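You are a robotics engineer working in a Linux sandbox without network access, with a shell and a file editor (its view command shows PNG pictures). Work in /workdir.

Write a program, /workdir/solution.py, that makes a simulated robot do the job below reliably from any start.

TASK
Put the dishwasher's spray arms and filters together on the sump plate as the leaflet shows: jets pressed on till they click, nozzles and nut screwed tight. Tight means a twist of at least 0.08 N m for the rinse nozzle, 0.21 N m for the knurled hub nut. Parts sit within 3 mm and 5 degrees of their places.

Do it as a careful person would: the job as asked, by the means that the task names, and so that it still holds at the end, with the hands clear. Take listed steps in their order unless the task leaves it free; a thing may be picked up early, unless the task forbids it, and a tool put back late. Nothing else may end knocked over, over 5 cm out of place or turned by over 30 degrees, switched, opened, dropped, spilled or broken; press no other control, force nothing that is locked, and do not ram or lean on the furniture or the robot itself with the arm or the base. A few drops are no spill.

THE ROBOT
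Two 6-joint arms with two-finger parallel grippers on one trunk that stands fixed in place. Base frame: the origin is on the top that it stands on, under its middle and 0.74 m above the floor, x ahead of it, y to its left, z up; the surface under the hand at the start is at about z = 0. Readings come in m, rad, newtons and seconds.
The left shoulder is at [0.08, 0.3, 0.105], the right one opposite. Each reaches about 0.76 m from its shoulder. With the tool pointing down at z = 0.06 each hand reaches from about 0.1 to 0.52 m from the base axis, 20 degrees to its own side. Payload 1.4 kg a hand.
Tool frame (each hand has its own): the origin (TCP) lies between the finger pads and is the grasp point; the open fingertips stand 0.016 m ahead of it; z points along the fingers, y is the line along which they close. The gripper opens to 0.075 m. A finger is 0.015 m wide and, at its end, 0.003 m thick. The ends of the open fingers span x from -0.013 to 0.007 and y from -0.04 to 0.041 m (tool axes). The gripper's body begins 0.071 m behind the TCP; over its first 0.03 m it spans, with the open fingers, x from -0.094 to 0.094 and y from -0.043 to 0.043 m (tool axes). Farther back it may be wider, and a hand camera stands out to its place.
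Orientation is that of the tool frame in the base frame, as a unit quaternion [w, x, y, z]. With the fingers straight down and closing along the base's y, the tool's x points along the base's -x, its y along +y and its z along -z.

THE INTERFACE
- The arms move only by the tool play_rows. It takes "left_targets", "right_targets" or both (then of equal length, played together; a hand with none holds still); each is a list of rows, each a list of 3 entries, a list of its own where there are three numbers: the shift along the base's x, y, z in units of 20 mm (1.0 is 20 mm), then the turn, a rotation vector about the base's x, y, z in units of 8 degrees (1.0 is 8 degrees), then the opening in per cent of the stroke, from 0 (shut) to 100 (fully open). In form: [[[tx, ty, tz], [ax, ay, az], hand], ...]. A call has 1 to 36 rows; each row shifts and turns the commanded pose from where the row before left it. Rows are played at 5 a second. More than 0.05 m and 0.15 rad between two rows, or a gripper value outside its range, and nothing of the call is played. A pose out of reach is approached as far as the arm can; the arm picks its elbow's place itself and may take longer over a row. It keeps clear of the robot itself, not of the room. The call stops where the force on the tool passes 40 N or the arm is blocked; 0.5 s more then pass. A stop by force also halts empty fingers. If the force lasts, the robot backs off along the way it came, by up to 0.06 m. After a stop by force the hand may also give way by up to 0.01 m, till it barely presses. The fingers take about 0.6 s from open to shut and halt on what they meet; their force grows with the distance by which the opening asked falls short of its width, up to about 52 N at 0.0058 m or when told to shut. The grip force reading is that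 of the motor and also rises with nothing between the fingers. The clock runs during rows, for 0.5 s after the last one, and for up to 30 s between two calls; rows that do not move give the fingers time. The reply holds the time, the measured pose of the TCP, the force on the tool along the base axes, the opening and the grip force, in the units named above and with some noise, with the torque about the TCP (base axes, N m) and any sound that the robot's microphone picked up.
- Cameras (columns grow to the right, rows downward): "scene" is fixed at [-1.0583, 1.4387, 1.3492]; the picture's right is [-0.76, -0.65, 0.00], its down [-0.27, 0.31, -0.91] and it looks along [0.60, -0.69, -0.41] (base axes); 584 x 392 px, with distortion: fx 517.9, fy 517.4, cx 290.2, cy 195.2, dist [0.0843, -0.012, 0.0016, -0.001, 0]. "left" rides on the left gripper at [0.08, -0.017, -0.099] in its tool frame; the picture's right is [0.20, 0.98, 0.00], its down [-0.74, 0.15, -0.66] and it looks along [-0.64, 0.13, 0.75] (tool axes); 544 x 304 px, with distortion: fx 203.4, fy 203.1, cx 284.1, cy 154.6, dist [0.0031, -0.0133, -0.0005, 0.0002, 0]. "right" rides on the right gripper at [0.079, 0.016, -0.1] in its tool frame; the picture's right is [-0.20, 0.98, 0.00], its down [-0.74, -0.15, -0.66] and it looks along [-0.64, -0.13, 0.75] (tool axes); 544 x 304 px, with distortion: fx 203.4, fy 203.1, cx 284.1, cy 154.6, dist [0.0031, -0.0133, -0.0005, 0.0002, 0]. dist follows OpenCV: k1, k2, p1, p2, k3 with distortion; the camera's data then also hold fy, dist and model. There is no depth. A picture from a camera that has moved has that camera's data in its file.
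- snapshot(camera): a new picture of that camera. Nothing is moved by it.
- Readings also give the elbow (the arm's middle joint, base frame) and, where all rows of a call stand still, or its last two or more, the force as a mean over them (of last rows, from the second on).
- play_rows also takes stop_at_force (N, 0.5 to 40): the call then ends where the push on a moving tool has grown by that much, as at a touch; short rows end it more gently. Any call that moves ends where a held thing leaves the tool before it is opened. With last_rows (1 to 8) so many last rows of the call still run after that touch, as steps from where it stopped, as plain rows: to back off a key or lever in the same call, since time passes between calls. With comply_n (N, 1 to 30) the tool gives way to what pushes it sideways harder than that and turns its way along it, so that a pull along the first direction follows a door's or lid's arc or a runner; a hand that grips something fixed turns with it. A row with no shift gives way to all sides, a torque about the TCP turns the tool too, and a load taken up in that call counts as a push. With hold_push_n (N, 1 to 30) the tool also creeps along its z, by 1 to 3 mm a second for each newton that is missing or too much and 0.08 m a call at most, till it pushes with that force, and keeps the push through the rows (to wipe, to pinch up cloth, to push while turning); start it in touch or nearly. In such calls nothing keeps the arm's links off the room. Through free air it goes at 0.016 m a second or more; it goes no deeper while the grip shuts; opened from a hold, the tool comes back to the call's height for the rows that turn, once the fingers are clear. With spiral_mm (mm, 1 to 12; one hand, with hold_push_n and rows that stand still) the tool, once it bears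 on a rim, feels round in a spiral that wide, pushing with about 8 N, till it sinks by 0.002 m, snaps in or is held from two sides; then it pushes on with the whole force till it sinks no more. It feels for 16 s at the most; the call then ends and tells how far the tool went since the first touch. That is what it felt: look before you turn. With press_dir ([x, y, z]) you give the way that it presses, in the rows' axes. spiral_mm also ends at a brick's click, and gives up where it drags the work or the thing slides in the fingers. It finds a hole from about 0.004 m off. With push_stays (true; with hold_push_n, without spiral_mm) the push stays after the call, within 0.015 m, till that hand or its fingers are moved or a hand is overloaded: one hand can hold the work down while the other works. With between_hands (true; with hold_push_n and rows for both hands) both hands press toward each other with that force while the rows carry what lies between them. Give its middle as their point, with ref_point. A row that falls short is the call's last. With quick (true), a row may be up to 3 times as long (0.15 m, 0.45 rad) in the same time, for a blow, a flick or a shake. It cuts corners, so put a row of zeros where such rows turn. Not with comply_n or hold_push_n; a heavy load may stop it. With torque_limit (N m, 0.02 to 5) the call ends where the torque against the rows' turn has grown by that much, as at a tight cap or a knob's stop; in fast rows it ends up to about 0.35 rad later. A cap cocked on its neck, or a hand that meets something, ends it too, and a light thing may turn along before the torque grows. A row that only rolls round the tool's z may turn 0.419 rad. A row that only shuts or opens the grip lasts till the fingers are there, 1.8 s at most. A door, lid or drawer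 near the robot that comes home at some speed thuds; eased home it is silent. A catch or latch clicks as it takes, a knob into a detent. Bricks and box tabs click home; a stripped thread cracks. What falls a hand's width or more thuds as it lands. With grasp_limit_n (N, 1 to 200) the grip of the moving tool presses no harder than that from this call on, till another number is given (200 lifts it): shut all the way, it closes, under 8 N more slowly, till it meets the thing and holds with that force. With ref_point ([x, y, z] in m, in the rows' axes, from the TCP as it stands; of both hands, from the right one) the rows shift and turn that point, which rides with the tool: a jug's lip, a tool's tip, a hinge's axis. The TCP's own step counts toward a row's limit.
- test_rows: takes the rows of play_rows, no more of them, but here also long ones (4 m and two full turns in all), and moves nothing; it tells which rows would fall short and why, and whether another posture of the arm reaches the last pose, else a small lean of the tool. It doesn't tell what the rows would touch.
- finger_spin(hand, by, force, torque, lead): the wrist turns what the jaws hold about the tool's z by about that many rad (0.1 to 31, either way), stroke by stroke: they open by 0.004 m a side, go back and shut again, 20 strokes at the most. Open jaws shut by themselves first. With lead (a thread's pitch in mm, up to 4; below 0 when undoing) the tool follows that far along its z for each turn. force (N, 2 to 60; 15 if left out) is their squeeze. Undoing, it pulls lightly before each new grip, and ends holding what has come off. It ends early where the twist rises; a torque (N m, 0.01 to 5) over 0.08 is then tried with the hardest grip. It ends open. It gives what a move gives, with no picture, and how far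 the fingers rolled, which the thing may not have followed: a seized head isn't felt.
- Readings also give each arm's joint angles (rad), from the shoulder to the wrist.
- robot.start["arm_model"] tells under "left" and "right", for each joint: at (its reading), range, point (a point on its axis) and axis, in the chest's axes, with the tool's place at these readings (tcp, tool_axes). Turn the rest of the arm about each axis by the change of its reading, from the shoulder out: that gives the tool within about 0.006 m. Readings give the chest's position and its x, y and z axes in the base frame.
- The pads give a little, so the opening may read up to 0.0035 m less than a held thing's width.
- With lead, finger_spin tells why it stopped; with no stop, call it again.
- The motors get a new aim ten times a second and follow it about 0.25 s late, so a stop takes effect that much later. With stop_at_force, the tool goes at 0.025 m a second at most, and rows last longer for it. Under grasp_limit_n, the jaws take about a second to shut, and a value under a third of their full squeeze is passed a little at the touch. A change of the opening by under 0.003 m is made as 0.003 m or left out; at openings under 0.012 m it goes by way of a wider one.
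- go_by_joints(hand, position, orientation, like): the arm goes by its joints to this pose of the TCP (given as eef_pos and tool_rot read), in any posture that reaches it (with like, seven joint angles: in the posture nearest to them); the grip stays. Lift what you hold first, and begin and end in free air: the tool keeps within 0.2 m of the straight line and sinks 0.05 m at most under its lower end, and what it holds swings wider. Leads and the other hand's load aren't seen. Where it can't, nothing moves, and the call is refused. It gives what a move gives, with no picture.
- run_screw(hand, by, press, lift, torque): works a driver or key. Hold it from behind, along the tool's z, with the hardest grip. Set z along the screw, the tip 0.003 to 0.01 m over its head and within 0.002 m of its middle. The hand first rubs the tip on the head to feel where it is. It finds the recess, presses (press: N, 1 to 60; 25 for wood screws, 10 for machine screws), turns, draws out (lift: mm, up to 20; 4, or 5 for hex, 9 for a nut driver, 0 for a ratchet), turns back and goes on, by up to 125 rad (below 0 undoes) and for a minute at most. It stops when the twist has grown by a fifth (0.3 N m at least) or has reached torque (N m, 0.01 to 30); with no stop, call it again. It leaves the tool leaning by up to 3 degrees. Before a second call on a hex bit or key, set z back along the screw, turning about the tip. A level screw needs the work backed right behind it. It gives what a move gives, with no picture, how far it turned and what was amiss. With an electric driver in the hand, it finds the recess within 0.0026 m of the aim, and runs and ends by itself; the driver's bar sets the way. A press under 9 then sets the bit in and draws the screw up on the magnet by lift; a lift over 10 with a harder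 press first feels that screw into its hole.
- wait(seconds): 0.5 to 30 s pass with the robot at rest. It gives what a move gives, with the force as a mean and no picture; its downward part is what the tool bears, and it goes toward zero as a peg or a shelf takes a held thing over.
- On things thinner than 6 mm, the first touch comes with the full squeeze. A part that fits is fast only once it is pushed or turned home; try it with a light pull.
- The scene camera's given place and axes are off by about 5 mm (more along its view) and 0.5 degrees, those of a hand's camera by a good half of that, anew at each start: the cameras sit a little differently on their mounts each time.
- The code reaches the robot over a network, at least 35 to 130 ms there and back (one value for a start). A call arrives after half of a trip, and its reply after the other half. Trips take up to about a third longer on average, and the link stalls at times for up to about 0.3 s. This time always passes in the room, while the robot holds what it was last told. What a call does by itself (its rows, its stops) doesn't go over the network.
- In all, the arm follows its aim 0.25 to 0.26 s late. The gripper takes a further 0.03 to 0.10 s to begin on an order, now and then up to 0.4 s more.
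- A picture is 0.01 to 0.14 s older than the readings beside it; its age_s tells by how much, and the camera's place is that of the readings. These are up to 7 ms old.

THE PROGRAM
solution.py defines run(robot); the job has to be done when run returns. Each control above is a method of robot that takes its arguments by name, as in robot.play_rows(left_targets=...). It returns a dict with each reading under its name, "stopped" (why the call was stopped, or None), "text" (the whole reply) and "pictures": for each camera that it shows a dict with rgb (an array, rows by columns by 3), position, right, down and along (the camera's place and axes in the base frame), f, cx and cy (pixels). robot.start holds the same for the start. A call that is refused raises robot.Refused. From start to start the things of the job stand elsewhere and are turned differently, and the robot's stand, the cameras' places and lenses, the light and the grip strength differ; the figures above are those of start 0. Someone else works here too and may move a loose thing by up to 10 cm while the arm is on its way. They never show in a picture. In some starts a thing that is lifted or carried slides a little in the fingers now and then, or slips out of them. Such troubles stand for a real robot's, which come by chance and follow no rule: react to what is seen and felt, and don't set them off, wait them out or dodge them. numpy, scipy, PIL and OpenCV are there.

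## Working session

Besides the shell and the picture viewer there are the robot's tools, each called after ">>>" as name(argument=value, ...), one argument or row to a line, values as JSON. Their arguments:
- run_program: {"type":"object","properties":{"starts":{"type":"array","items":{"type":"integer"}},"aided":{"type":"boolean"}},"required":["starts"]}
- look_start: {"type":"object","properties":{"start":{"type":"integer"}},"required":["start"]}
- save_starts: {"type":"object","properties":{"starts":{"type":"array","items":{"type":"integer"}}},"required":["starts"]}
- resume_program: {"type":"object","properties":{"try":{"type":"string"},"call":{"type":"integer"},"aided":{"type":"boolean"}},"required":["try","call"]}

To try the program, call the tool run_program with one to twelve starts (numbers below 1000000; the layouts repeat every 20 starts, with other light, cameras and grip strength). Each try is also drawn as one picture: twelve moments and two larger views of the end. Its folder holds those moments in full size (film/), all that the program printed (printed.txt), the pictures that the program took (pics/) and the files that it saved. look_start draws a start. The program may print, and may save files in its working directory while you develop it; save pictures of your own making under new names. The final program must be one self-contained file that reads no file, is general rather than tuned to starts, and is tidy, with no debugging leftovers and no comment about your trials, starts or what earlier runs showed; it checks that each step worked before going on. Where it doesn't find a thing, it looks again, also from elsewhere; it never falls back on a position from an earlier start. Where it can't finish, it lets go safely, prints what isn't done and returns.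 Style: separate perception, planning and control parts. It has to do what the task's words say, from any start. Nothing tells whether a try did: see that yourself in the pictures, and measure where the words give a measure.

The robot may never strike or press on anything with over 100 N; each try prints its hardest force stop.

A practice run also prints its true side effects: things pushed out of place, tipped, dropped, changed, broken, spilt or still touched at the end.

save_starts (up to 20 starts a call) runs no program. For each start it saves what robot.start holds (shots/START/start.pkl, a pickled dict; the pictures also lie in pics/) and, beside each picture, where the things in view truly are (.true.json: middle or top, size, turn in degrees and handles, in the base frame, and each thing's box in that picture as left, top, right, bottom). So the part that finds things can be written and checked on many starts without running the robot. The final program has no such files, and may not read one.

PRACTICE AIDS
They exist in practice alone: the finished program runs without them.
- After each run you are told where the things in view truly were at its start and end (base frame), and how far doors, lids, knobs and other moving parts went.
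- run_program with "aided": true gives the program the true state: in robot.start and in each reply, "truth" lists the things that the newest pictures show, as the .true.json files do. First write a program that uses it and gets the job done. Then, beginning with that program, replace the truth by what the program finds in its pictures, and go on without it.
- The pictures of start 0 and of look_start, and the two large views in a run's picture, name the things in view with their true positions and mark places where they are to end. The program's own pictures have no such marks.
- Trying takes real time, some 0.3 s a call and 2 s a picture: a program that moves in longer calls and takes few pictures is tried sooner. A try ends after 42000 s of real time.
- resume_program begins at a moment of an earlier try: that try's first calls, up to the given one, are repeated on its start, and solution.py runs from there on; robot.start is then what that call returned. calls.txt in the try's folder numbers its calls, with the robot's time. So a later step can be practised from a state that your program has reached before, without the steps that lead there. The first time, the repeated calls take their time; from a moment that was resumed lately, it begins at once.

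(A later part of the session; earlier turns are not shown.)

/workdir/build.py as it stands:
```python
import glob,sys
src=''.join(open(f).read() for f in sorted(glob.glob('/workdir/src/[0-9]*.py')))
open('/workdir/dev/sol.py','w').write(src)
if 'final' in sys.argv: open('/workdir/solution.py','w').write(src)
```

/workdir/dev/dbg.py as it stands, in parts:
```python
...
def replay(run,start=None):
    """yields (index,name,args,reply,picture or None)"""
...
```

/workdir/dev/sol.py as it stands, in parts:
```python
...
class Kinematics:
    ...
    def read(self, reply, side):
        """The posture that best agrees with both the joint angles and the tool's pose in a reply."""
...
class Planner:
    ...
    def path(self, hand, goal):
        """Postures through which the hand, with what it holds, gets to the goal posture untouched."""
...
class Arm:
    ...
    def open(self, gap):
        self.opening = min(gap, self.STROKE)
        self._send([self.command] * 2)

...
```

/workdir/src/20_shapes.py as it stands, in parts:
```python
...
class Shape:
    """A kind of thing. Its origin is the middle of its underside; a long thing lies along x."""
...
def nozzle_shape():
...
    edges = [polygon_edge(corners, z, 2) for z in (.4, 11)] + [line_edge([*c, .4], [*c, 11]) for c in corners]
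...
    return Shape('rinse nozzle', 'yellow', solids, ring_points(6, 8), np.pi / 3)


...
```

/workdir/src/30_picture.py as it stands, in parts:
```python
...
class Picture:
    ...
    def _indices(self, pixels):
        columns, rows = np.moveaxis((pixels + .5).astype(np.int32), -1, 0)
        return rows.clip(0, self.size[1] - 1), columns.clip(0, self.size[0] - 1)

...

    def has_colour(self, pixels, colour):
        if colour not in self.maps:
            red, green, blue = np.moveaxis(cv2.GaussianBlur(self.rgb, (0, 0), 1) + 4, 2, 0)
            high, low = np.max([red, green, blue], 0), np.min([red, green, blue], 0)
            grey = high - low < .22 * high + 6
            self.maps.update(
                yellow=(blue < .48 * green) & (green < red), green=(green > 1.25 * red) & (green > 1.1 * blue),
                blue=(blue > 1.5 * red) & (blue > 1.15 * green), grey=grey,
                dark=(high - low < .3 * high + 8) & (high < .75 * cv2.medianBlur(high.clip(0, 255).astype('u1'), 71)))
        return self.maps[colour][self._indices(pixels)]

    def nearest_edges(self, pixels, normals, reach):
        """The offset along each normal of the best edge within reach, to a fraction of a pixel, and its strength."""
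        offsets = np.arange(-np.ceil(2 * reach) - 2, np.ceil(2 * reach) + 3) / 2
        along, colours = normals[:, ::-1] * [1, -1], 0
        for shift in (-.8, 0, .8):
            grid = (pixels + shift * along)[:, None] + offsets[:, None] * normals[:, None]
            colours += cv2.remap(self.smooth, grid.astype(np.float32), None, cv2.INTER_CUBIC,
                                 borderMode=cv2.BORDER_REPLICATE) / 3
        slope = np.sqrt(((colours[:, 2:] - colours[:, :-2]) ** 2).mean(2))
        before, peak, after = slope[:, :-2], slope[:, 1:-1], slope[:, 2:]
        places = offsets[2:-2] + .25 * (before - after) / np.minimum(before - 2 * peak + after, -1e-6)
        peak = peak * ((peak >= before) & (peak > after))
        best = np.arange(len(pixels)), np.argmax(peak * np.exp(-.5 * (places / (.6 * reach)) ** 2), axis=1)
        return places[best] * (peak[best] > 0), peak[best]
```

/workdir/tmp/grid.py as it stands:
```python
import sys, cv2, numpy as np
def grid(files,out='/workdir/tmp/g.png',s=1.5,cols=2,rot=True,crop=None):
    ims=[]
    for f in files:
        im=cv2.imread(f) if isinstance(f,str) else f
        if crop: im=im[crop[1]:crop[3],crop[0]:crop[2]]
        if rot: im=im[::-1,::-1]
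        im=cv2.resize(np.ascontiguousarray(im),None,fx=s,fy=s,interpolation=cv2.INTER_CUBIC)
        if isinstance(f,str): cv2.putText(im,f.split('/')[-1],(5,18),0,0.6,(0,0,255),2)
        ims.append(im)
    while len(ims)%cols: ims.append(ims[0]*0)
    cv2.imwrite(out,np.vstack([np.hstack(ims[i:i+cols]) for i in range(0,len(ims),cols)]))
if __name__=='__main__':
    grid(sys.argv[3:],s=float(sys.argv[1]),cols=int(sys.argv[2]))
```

View /workdir/tmp/g.png

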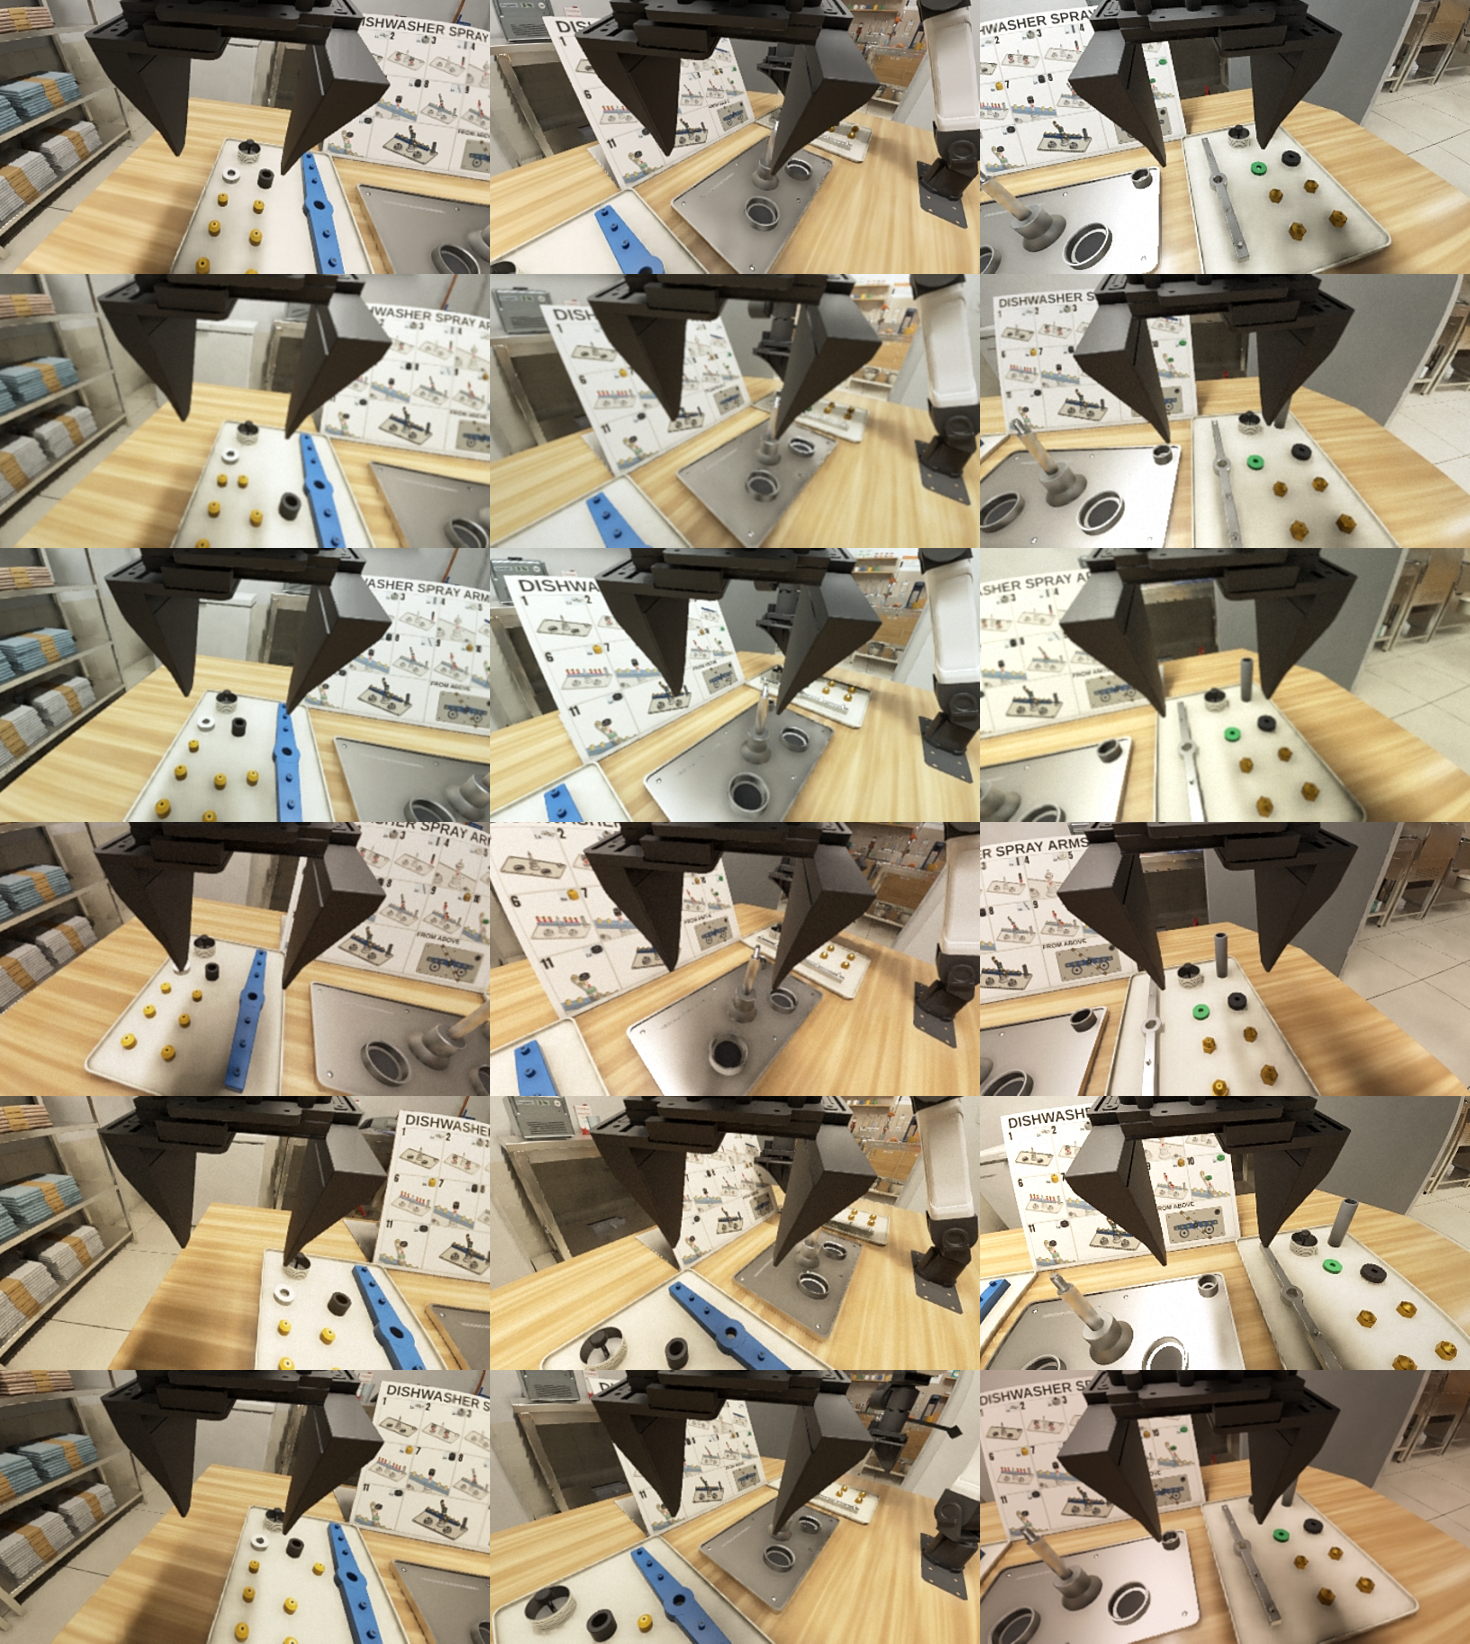

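```bash
cd /workdir; python3 - <<'EOF'
p='src/30_picture.py'; s=open(p).read()
a=s[s.index("    def has_colour("):s.index("    def nearest_edges(")]
b='''    def _colours(self):
        """For each colour, where the picture shows it, once the camera's colour cast is taken out."""
        image = cv2.GaussianBlur(self.rgb, (0, 0), 1) + 4
        pixels = image[::3, ::3].reshape(-1, 3)
        pixels, gains = pixels[(pixels.min(1) > 70) & (pixels.max(1) < 255)], np.ones(3)
        for limit in (.3, .2, .14):
            pale = pixels[np.ptp(pixels * gains, axis=1) < limit * pixels.max(1)]
            gains = pale.mean() / pale.mean(0) if len(pale) > 100 else gains
        red, green, blue = np.moveaxis(image * gains, 2, 0)
        high, low = np.max([red, green, blue], 0), np.min([red, green, blue], 0)
        around = cv2.medianBlur(high.clip(0, 255).astype(np.uint8), 71)
        golden = (blue < .55 * green) & (green < red)
        return dict(yellow=golden & (green > .76 * red), brass=golden & (green < .86 * red),
                    green=(green > 1.25 * red) & (green > 1.1 * blue), blue=(blue > 1.5 * red) & (blue > 1.15 * green),
                    grey=high - low < .22 * high + 6, dark=(high - low < .3 * high + 8) & (high < .75 * around))

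    def has_colour(self, pixels, colour):
        if colour not in self.maps:
            self.maps.update(self._colours())
        return self.maps[colour][self._indices(pixels)]

'''
s=s.replace(a,b); open(p,'w').write(s)
p='src/20_shapes.py'; s=open(p).read(); s=s.replace("Shape('rinse nozzle', 'yellow'","Shape('rinse nozzle', 'brass'"); open(p,'w').write(s)
EOF
python3 build.py; cat > tmp/c1.py <<'EOF'
import sys; sys.path.insert(0,'dev'); sys.path.insert(0,'tmp')
from dbg import *
from grid import grid
ims=[]
C=dict(yellow=(0,255,255),brass=(0,100,255),green=(0,200,0),blue=(255,0,0),grey=(200,200,200),dark=(60,60,60))
for s in (0,4,6,10,17):
    P=[(k['camera'],p) for i,n,k,r,p in replay(7,s) if p]
    L=[p for a,p in P if a=='left']; R=[p for a,p in P if a=='right']
    for p in (L[1],R[1]):
        m=p._colours(); im=np.full(p.rgb.shape,(255,200,255),'u1')
        for k in ('grey','dark','green','blue','yellow','brass'): im[m[k]]=C[k]
        im[m['yellow']&m['brass']]=(0,180,255)
        ims+=[p.rgb[:200,60:480,::-1].astype('u1'),im[:200,60:480]]
grid(ims,s=.9,cols=4)
EOF
python3 tmp/c1.py
```

```text
(no output)
```

View /workdir/tmp/g.png

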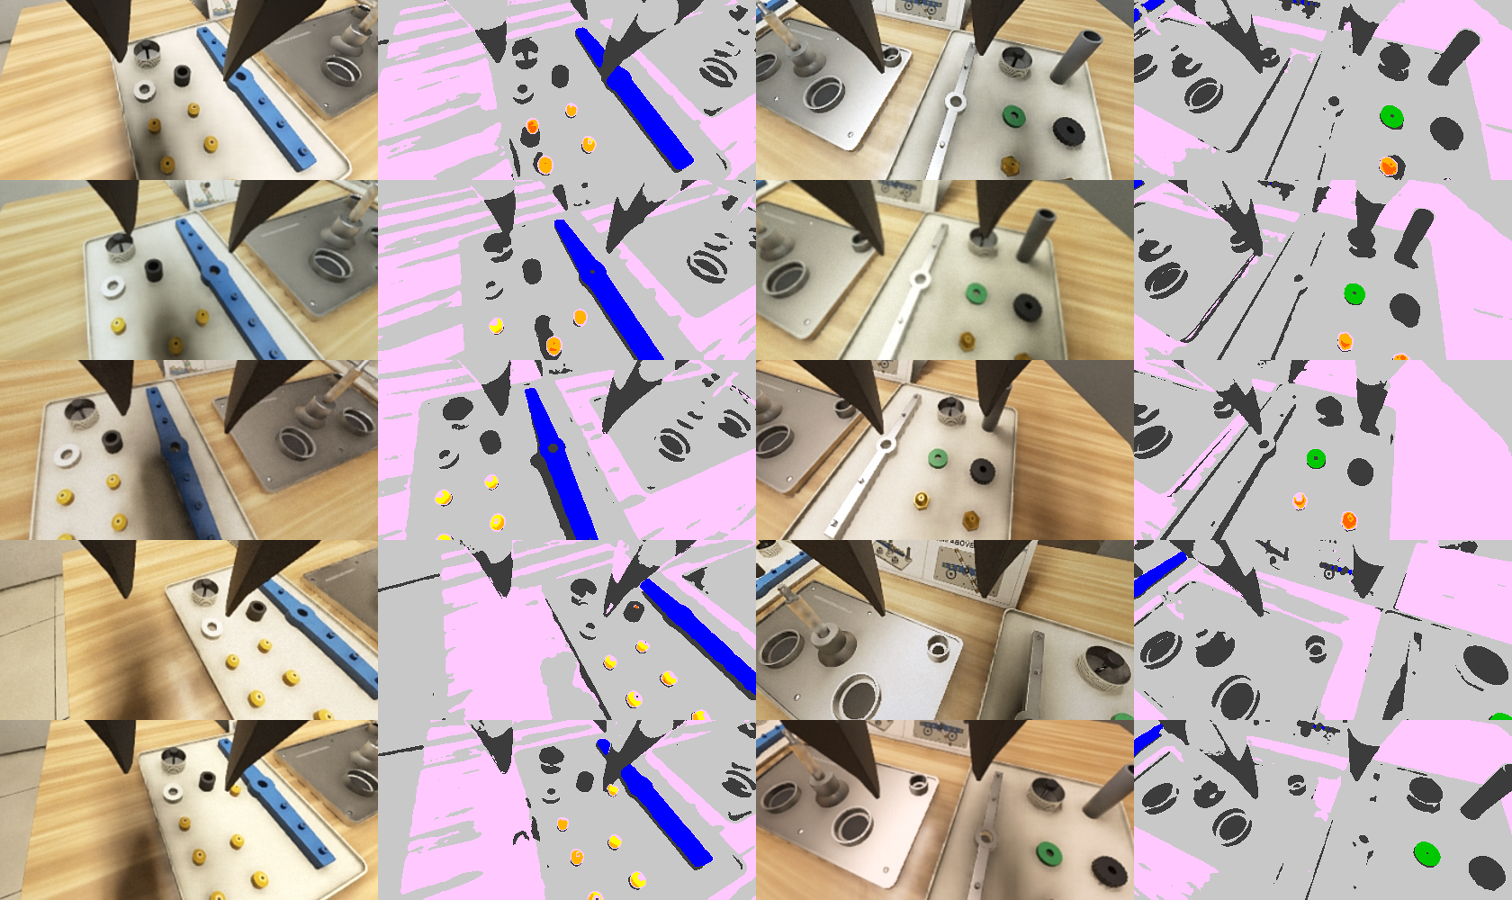

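```bash
cd /workdir; ls; ls src dev tmp runs; wc -l src/*; cat build.py
```

```text
build.py
dev
pics
runs
shots
solution.py
src
start0
tmp
dev:
__pycache__
ba.py
dbg.py
dlib.py
kin.py
models.py
sol.py
vis.py

runs:
002_start1
003_start1
004_start1
005_start1
006_start3
007_start0
007_start1
007_start10
007_start13
007_start17
007_start2
007_start4
007_start6
008_start1
009_start1
010_start1
011_start1
012_start1
013_start1
014_start1
015_start1
016_start1
017_start1
018_start1
019_start1

src:
10_geometry.py
15_kinematics.py
20_shapes.py
30_picture.py
40_scene.py
50_finder.py
60_planner.py
70_control.py
80_job.py

tmp:
b0.py
b1.py
b2.py
b3.py
b4.py
c1.py
cal.py
cal.txt
cal0.pkl
cal1.pkl
cal2.py
calval.pkl
e1.py
e2.py
e3.py
f2.py
f3.py
fing.pkl
fing.py
fingfit.pkl
fr.py
fr2.py
g.png
grid.py
k1.py
k2.py
k3.py
k4.py
m0.png
m12.png
m18.png
m6.png
mont.py
p1.py
plot.py
reach.py
sc3.pkl
sc4.pkl
t1.py
t2.py
t3.py
tri.py
up.png
up.py
v1.py
zoom.py
   93 src/10_geometry.py
   69 src/15_kinematics.py
  231 src/20_shapes.py
   97 src/30_picture.py
  313 src/40_scene.py
   78 src/50_finder.py
  166 src/60_planner.py
  161 src/70_control.py
   55 src/80_job.py
 1263 total
import glob,sys
src=''.join(open(f).read() for f in sorted(glob.glob('/workdir/src/[0-9]*.py')))
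open('/workdir/dev/sol.py','w').write(src)
if 'final' in sys.argv: open('/workdir/solution.py','w').write(src)
```

```bash
cd /workdir; cat src/00* src/10* src/15* src/20*
```

```text
"""Assembles a dishwasher's spray arms and filters on the sump plate.

Perception  fits the outlines of the known parts to the hand cameras' pictures and so keeps one
            estimate of where every part, and each hand, truly is.
Planning    chooses hands, grasps and paths that can be reached and touch nothing.
Control     moves the soft arms precisely in spite of their friction.
The job     follows the leaflet's steps and checks each one before it goes on.

Lengths are in millimetres and angles in radians, except at the robot's own interface.
"""
import cv2
import numpy as np
from scipy.spatial import ConvexHull
from scipy.spatial.transform import Rotation

DEG = np.pi / 180
UP = np.array([0., 0., 1.])


# ======================================================================== geometry

def rotation(vector):
    return cv2.Rodrigues(np.asarray(vector, float))[0]


def rotation_vector(matrix):
    return Rotation.from_matrix(matrix).as_rotvec()


def pose(matrix=np.eye(3), place=(0, 0, 0)):
    result = np.eye(4)
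    result[:3, :3], result[:3, 3] = matrix, place
    return result


def upright(x=0., y=0., z=0., yaw=0.):
    return pose(rotation([0, 0, yaw]), (x, y, z))


def inverse(t):
    return pose(t[:3, :3].T, -t[:3, :3].T @ t[:3, 3])


def transform(t, points):
    return np.asarray(points, float) @ t[:3, :3].T + t[:3, 3]


def twist(vector):
    """The pose given by a shift and a rotation vector."""
    return pose(rotation(vector[3:]), vector[:3])


def untwist(t):
    return np.r_[t[:3, 3], rotation_vector(t[:3, :3])]


def moved(t, shift, turn):
    """A pose shifted along, and turned about, the axes of the frame that it is given in."""
    return pose(rotation(turn) @ t[:3, :3], t[:3, 3] + shift)


def difference(t, start):
    """The shift and the turn that move the start to t."""
    return t[:3, 3] - start[:3, 3], rotation_vector(t[:3, :3] @ start[:3, :3].T)


def turned(t, point, turn):
    """A pose turned about a point."""
    return pose(rotation(turn), point) @ pose(place=-point) @ t


def adjoint(t):
    """Carries a small twist from the frame t into the frame that t is given in."""
    result = np.zeros((6, 6))
    result[:3, :3] = result[3:, 3:] = t[:3, :3]
    result[:3, 3:] = np.cross(t[:3, 3], t[:3, :3].T).T
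    return result


def yaw_of(t):
    return np.arctan2(t[1, 0], t[0, 0])


def tilt_of(t):
    return np.arccos(np.clip(t[2, 2], -1, 1))


def wrap(angle, period=2 * np.pi):
    return (angle + period / 2) % period - period / 2


def length(vector):
    return np.linalg.norm(vector, axis=-1)


class Kinematics:
    """One arm's six joints. Every method takes one posture or pose, or an array of them."""

    def __init__(self, start, side):
        model, chest = start['arm_model'][side], np.array(start['chest position'])
        self.joints = [i for i, axis in enumerate(model['axis']) if any(axis)]
        self.home, self.limits, points, axes = (np.array(model[key])[self.joints]
                                                for key in ('at', 'range', 'point', 'axis'))
        self.points, self.axes = 1000 * (points + chest), axes / length(axes)[:, None]
        self.base = self.points[0]
        self.home_tool = pose(Rotation.from_matrix(np.transpose(model['tool_axes'])).as_matrix(),
                              1000 * (model['tcp'] + chest))
        self.screws = np.zeros((6, 4, 4))
        self.screws[:, :3, :3] = np.cross(np.eye(3), self.axes[:, None])
        self.screws[:, :3, 3] = np.cross(self.points, self.axes)

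    def links(self, posture):
        """How each link has moved from its home place."""
        turn = (np.asarray(posture) - self.home)[..., None, None]
        moves = np.eye(4) + np.sin(turn) * self.screws + (1 - np.cos(turn)) * (self.screws @ self.screws)
        for i in range(1, 6):
            moves[..., i, :, :] = moves[..., i - 1, :, :] @ moves[..., i, :, :]
        return moves

    def tool(self, posture):
        return self.links(posture)[..., 5, :, :] @ self.home_tool

    def jacobian(self, posture, point):
        """The shift of a point on the tool, and the tool's turn, for each joint's turn."""
        links = self.links(posture)
        axes = (links[..., :3, :3] @ self.axes[..., None])[..., 0]
        points = (links[..., :3, :3] @ self.points[..., None])[..., 0] + links[..., :3, 3]
        shifts = np.cross(axes, np.asarray(point)[..., None, :] - points)
        return np.swapaxes(np.concatenate([shifts, axes], -1), -1, -2)

    def solve(self, goal, posture=None):
        """The posture that brings the tool to the goal, and whether there is one."""
        if posture is None:
            outward = goal[..., :2, 3] - self.base[:2]
            heading = np.arctan2(outward[..., 1], outward[..., 0])
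            posture = np.broadcast_to(self.home, (*heading.shape, 6)).copy()
            posture[..., 0] = self.axes[0, 2] * heading
            posture[..., 5] = self.axes[0, 2] * wrap(heading - np.arctan2(-goal[..., 0, 1], goal[..., 1, 1]))
        for _ in range(25):
            tool = self.tool(posture)
            turn = rotation_vector((goal[..., :3, :3] @ np.swapaxes(tool[..., :3, :3], -1, -2)).reshape(-1, 3, 3))
            miss = np.concatenate([(goal - tool)[..., :3, 3] / 200, turn.reshape(*tool.shape[:-2], 3)], -1)
            if np.abs(miss).max() < 1e-5:
                break
            jacobian = self.jacobian(posture, tool[..., :3, 3]) / np.array([200, 200, 200, 1, 1, 1])[:, None]
            transposed = np.swapaxes(jacobian, -1, -2)
            step = np.linalg.solve(transposed @ jacobian + 1e-4 * np.eye(6), transposed @ miss[..., None])[..., 0]
            posture = posture + step / np.maximum(1, length(step) / .5)[..., None]
        return posture, np.abs(miss).max(-1) < 1e-3

    def margin(self, posture):
        return np.minimum(posture - self.limits[:, 0], self.limits[:, 1] - posture).min(-1)

    def read(self, reply, side):
        """The posture that best agrees with both the joint angles and the tool's pose in a reply."""
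        posture = np.array(reply[side + '_joint angles'])[self.joints]
        tool = self.tool(posture)
        turn = Rotation.from_quat(np.roll(reply[side + '_tool_rot'], -1)).as_matrix() @ tool[:3, :3].T
        noise = np.array([.2, .2, .2, 8e-4, 8e-4, 8e-4])
        miss = np.r_[1000 * np.array(reply[side + '_eef_pos']) - tool[:3, 3], rotation_vector(turn)] / noise
        rows = self.jacobian(posture, tool[:3, 3]) / noise[:, None]
        return posture + np.linalg.solve(rows.T @ rows + np.eye(6) / 6e-4 ** 2, rows.T @ miss)


# ======================================================================== shapes of the parts and the hand
# An edge is sampled in rows of six numbers: a point, and the stretch of edge that it stands for.

NO_EDGES = np.zeros((0, 6))


def line_edge(start, end, spacing=2.5):
    start, end = np.asarray(start, float), np.asarray(end, float)
    count = int(np.ceil(length(end - start) / spacing))
    share = (np.arange(count)[:, None] + .5) / count
    return np.hstack([start + (end - start) * share, np.tile((end - start) / count, (count, 1))])


def circle_edge(centre, z, radius):
    count = int(8 + 1.8 * radius)
    angle = (np.arange(count) + .5) * 2 * np.pi / count
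    c, s, arc = np.cos(angle), np.sin(angle), 2 * np.pi * radius / count
    return np.c_[centre[0] + radius * c, centre[1] + radius * s, np.full(count, z), -s * arc, c * arc, 0 * c]


def polygon_edge(corners, z, spacing=4., closed=True):
    pairs = zip(corners, np.roll(corners, -1, axis=0)[:None if closed else -1])
    return np.vstack([line_edge([*a, z], [*b, z], spacing) for a, b in pairs])


def rounded_rectangle(half_x, half_y, radius):
    angles = (np.arange(4)[:, None] + np.linspace(0, 1, 4)) * np.pi / 2
    centres = np.array([[1, 1], [-1, 1], [-1, -1], [1, -1]]) * [half_x - radius, half_y - radius]
    return (centres[:, None] + radius * np.stack([np.cos(angles), np.sin(angles)], -1)).reshape(-1, 2)


class Round:
    """An upright cylinder or cone, perhaps bored through. `shows` names the edges that can be seen."""

    def __init__(self, bottom, top, radius, top_radius=None, bore=0., at=(0, 0), shows='top foot sides bore'):
        self.bottom, self.top, self.radius, self.bore = bottom, top, radius, bore
        self.top_radius = radius if top_radius is None else top_radius
        self.slope = (self.top_radius - radius) / (top - bottom)
        self.at, self.shows_sides = np.array(at, float), 'sides' in shows
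        circles = {'top': (top, self.top_radius), 'foot': (bottom, radius), 'bore': (top, bore)}
        self.rims = np.vstack([NO_EDGES] + [circle_edge(at, z, r) for name, (z, r) in circles.items()
                                            if name in shows and r])

    def points(self):
        """Some points all over its side."""
        heights = np.linspace(self.bottom, self.top, int((self.top - self.bottom) / 10) + 2)
        return np.vstack([circle_edge(self.at, z, self.radius + self.slope * (z - self.bottom))[::2, :3]
                          for z in heights])

    def edges(self, eye):
        away = eye[:2] - self.at
        cosine = (self.radius + self.slope * (eye[2] - self.bottom)) / max(length(away), 1e-6)
        if not self.shows_sides or abs(cosine) >= 1:
            return self.rims
        angles = np.arctan2(away[1], away[0]) + np.array([1, -1]) * np.arccos(cosine)
        return np.vstack([self.rims] + [
            line_edge([*self.at + self.radius * way, self.bottom], [*self.at + self.top_radius * way, self.top])
            for way in np.c_[np.cos(angles), np.sin(angles)]])

    def _crossing(self, eye, rays, radius, slope):
        """Where the rays enter and leave an endless cone, in shares of their length."""
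        away, width, growth = eye[:2] - self.at, radius + slope * (eye[2] - self.bottom), slope * rays[:, 2]
        a = rays[:, 0] ** 2 + rays[:, 1] ** 2 - growth ** 2 + 1e-9
        b = rays[:, :2] @ away - width * growth
        square = b * b - a * (away @ away - width ** 2)
        root = np.sqrt(np.maximum(square, 0))
        first, second = (-b - root) / a, (-b + root) / a
        enter = np.where((a > 0) | (growth > 0), first, -np.inf)
        leave = np.where((a > 0) | (growth <= 0), second, np.inf)
        return np.where(square > 0, enter, np.inf), leave

    def hides(self, eye, rays, skin=0.25):
        ends = (np.array([[self.bottom + skin / 5], [self.top - skin / 5]]) - eye[2]) / (rays[:, 2] + 1e-9)
        enter, leave = self._crossing(eye, rays, self.radius - skin, self.slope)
        enter, leave = np.maximum(enter, ends.min(0)).clip(0), np.minimum(leave, ends.max(0)).clip(None, 1)
        hidden = leave > enter
        if self.bore:
            bore_enter, bore_leave = self._crossing(eye, rays, self.bore + skin, 0)
            hidden &= (bore_enter > enter) | (bore_leave < leave)
        return hidden

    def distance(self, points):
        z, out = points[..., 2], length(points[..., :2] - self.at)
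        side = out - self.radius - self.slope * (z.clip(self.bottom, self.top) - self.bottom)
        if self.bore:
            side = np.maximum(side, self.bore - out)
        return np.maximum(side, np.maximum(self.bottom - z, z - self.top))


class Block:
    """The convex solid around some corners, with those of its edges that can be seen."""

    def __init__(self, corners, *edges):
        self.corners = np.array(corners, float)
        planes = np.unique(np.round(ConvexHull(self.corners).equations, 5), axis=0)
        self.normals, self.offsets = planes[:, :3], planes[:, 3]
        self.lines = np.vstack([NO_EDGES, *edges])

    @classmethod
    def prism(cls, polygon, bottom, top, *edges):
        return cls([(x, y, z) for x, y in polygon for z in (bottom, top)], *edges)

    def points(self):
        return np.vstack([self.corners, self.lines[::2, :3]])

    def edges(self, eye):
        return self.lines

    def hides(self, eye, rays, skin=0.1):
        towards = rays @ self.normals.T + 1e-9
        share = -(self.offsets + skin + self.normals @ eye) / towards
        enter, leave = np.where(towards < 0, share, 0).max(1), np.where(towards > 0, share, 1).min(1)
        return leave.clip(None, 1) > enter.clip(0)

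    def distance(self, points):
        return (points @ self.normals.T + self.offsets).max(-1)


class Shape:
    """A kind of thing. Its origin is the middle of its underside; a long thing lies along x."""

    def __init__(self, name, colour, solids, patch, period=0.):
        self.name, self.colour, self.solids = name, colour, solids
        self.patch = np.array(patch, float)     # points that show its colour
        self.period = period                    # the turn after which it looks the same; 0 if it is round
        self.points = np.vstack([solid.points() for solid in solids])
        self.reach, self.height = length(self.points[:, :2]).max(), self.points[:, 2].max()
        self.box = self.points.min(0), self.points.max(0)

    def edges(self, eye):
        return np.vstack([solid.edges(eye) for solid in self.solids])

    def hides(self, eye, rays, **skin):
        return np.any([solid.hides(eye, rays, **skin) for solid in self.solids], axis=0)

    def distance(self, points):
        """The distance of points from the shape; far from it, a lower bound."""
        result = length(points - points.clip(*self.box))
        near = result < 25
        result[near] = np.min([solid.distance(points[near]) for solid in self.solids], axis=0)
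        return result


def ring_points(radius, z):
    return circle_edge((0, 0), z, radius)[::3, :3]


def ring_shape(name, colour, radius, bore, height):
    return Shape(name, colour, [Round(.5, height - .5, radius, bore=bore)], ring_points((radius + bore) / 2, height))


def spray_arm_shape(name, colour, hub, bore, foot, height, reach, widths, studs, stud_radius, stud_top):
    solids = [Round(foot, height, hub, bore=bore)]
    root = np.sqrt(hub ** 2 - widths[0] ** 2)
    for side in (1, -1):
        blade = side * np.array([(root, -widths[0]), (reach, -widths[1]), (reach, widths[1]), (root, widths[0])])
        solids.append(Block.prism(blade, foot, height, *(polygon_edge(blade, z, closed=False) for z in (foot, height))))
        solids += [Round(height, stud_top, stud_radius, at=(side * x, 0), shows='top sides') for x in studs]
    patch = [(side * x, 0, height / 2) for side in (1, -1) for x in np.linspace(hub + 5, reach - 8, 8)]
    return Shape(name, colour, solids, patch, np.pi)


def plate_shape():
    outline = rounded_rectangle(84.3, 159.7, 8)
    solids = [Block.prism(outline, 0, PLATE_FLOOR, polygon_edge(outline, .4, 5), polygon_edge(outline, 10.6, 5)),
              Round(PLATE_FLOOR, 26.1, 15.8, bore=12.9, at=SOCKET),
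              Round(PLATE_FLOOR, 13.1, 25.2, shows='foot sides'), Round(13.1, 23.6, 25.2, 16.8, shows='sides'),
              Round(23.6, 51.6, 16.8, shows='top sides'), Round(51.6, 121, 6.9),
              Round(121, SPINDLE_TOP, 3.85, shows='top sides')]
    for seat in SEATS:
        solids += [Round(PLATE_FLOOR, 20, 26.3, bore=23.5, at=seat, shows='foot sides bore'),
                   Round(0, PLATE_FLOOR + .3, 19.2, at=seat, shows='top')]
    return Shape('sump plate', 'grey', solids, rounded_rectangle(70, 145, 40) @ np.eye(2, 3) + 8 * UP, 2 * np.pi)


def tray_shape():
    outline = rounded_rectangle(145.7, 113.3, 12)
    solids = [Block.prism(outline, 0, TRAY_FLOOR - .1, polygon_edge(outline, .4, 6), polygon_edge(outline, 9.5, 6))]
    return Shape('tray', 'grey', solids, rounded_rectangle(130, 98, 60) @ np.eye(2, 3) + 4 * UP, np.pi)


def nozzle_shape():
    corners = 9.8 * np.array([(np.cos(a), np.sin(a)) for a in np.arange(6) * np.pi / 3])
    edges = [polygon_edge(corners, z, 2) for z in (.4, 11)] + [line_edge([*c, .4], [*c, 11]) for c in corners]
    solids = [Block.prism(corners, .4, 11, *edges), Round(11, 17, 8.8, 3.4, shows='top sides')]
    return Shape('rinse nozzle', 'brass', solids, ring_points(6, 8), np.pi / 3)


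TRAY_FLOOR, PLATE_FLOOR, SPINDLE_TOP = 4., 7., 138.8
SEATS, SOCKET = ((-35.5, 72.2), (-35.5, -72.2)), (58., -132.3)
JET_STUDS, NOZZLE_STUDS = (45., 78., 111.), (58., 106.3)

PLATE, TRAY, NOZZLE = plate_shape(), tray_shape(), nozzle_shape()
BUSH = ring_shape('bearing bush', 'grey', 15.8, 7.4, 12)
SLEEVE = ring_shape('spacer sleeve', 'dark', 12.6, 7.2, 24)
COLLAR = ring_shape('top collar', 'green', 13.55, 3.9, 8)
NUT = ring_shape('knurled hub nut', 'dark', 15.25, 3.8, 16)
PIPE = Shape('overflow pipe', 'dark', [Round(.4, 92.6, 11.6, bore=8.4)], [z * UP for z in range(10, 85, 8)])
JET = Shape('wash jet', 'yellow', [Round(.4, 12.7, 7.85), Round(12.7, 17, 7.85, 3.7, bore=1.5, shows='sides bore')],
            ring_points(5, 8))
CUP = Shape('filter cup', 'grey', [Round(.4, 25.8, 22.4, 21.6, bore=21, shows='top foot sides'), Round(0, 1, 21, shows=''),
                                   Round(32.3, 41, 7.7)], ring_points(16, 15))
WASH_ARM = spray_arm_shape('wash arm', 'blue', 19.8, 7.6, 1.7, 17.6, 124.4, (15.5, 10.6), JET_STUDS, 3.8, 25.3)
RINSE_ARM = spray_arm_shape('rinse arm', 'grey', 14.7, 7.9, .3, 13.7, 117.5, (6.3, 6.3), NOZZLE_STUDS, 2.3, 21.4)

SHOULDER = Shape('shoulder', 'dark', [Round(0, 160, 66)], [])
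FINGERTIP = 14.     # how far the fingers reach beyond the tool's origin


def hand_shapes(side, gap):
    """The hand in the tool frame: as its own camera sees it, and with that camera."""
    solids = []
    for near in (True, False):
        shoulder = (24.8, -54.8) if near else (22.7, -49.5)
        mirror = np.array([1, 1 if near == (side == 'right') else -1, 1])
        root, knee, waist, tip, tip_in, tip_back, waist_in, waist_back, root_back, *rest = mirror * (np.array([
            (7, shoulder[0], -68), (7, *shoulder), (7, 7.26, -12.7), (7, 2.52, FINGERTIP), (7, -.22, FINGERTIP),
            (-6.3, -.22, FINGERTIP), (6.1, 1, -12.7), (-29.4, 1.05, -12.7), (-77.1, 3.68, -68),
            (-6.3, 2.3, FINGERTIP), (-29.4, 6, -12.7), (-77.1, 23, -68), (6, 2.5, -68)]) + [0, gap / 2, 0])
        seen = [line_edge(a + (b - a) * .08, a + (b - a) * share) for a, b, share in
                ((knee, waist, .92), (waist, tip, .92), (tip, tip_in, .92), (tip_in, tip_back, .92),
                 (tip_back, root_back, .56))]
        solids += [Block([waist, tip, tip_in, tip_back, waist_in, waist_back, *rest[:2]], *seen),
                   Block([root, knee, waist, waist_in, waist_back, root_back, *rest[1:]])]
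    half = max(54, gap / 2 + 26)
    solids.append(Block.prism([(-94, -half), (7.5, -half), (7.5, half), (-94, half)], -130, -66))
    lens = [(x, y * (1 if side == 'right' else -1), z) for y in (-9, 41)
            for x, z in ((98, -83), (62, -113), (114, -102), (78, -132))]
    return Shape('hand', 'dark', solids, []), Shape('hand', 'dark', solids + [Block(lens)], [])cat: 'src/00*': No such file or directory
```

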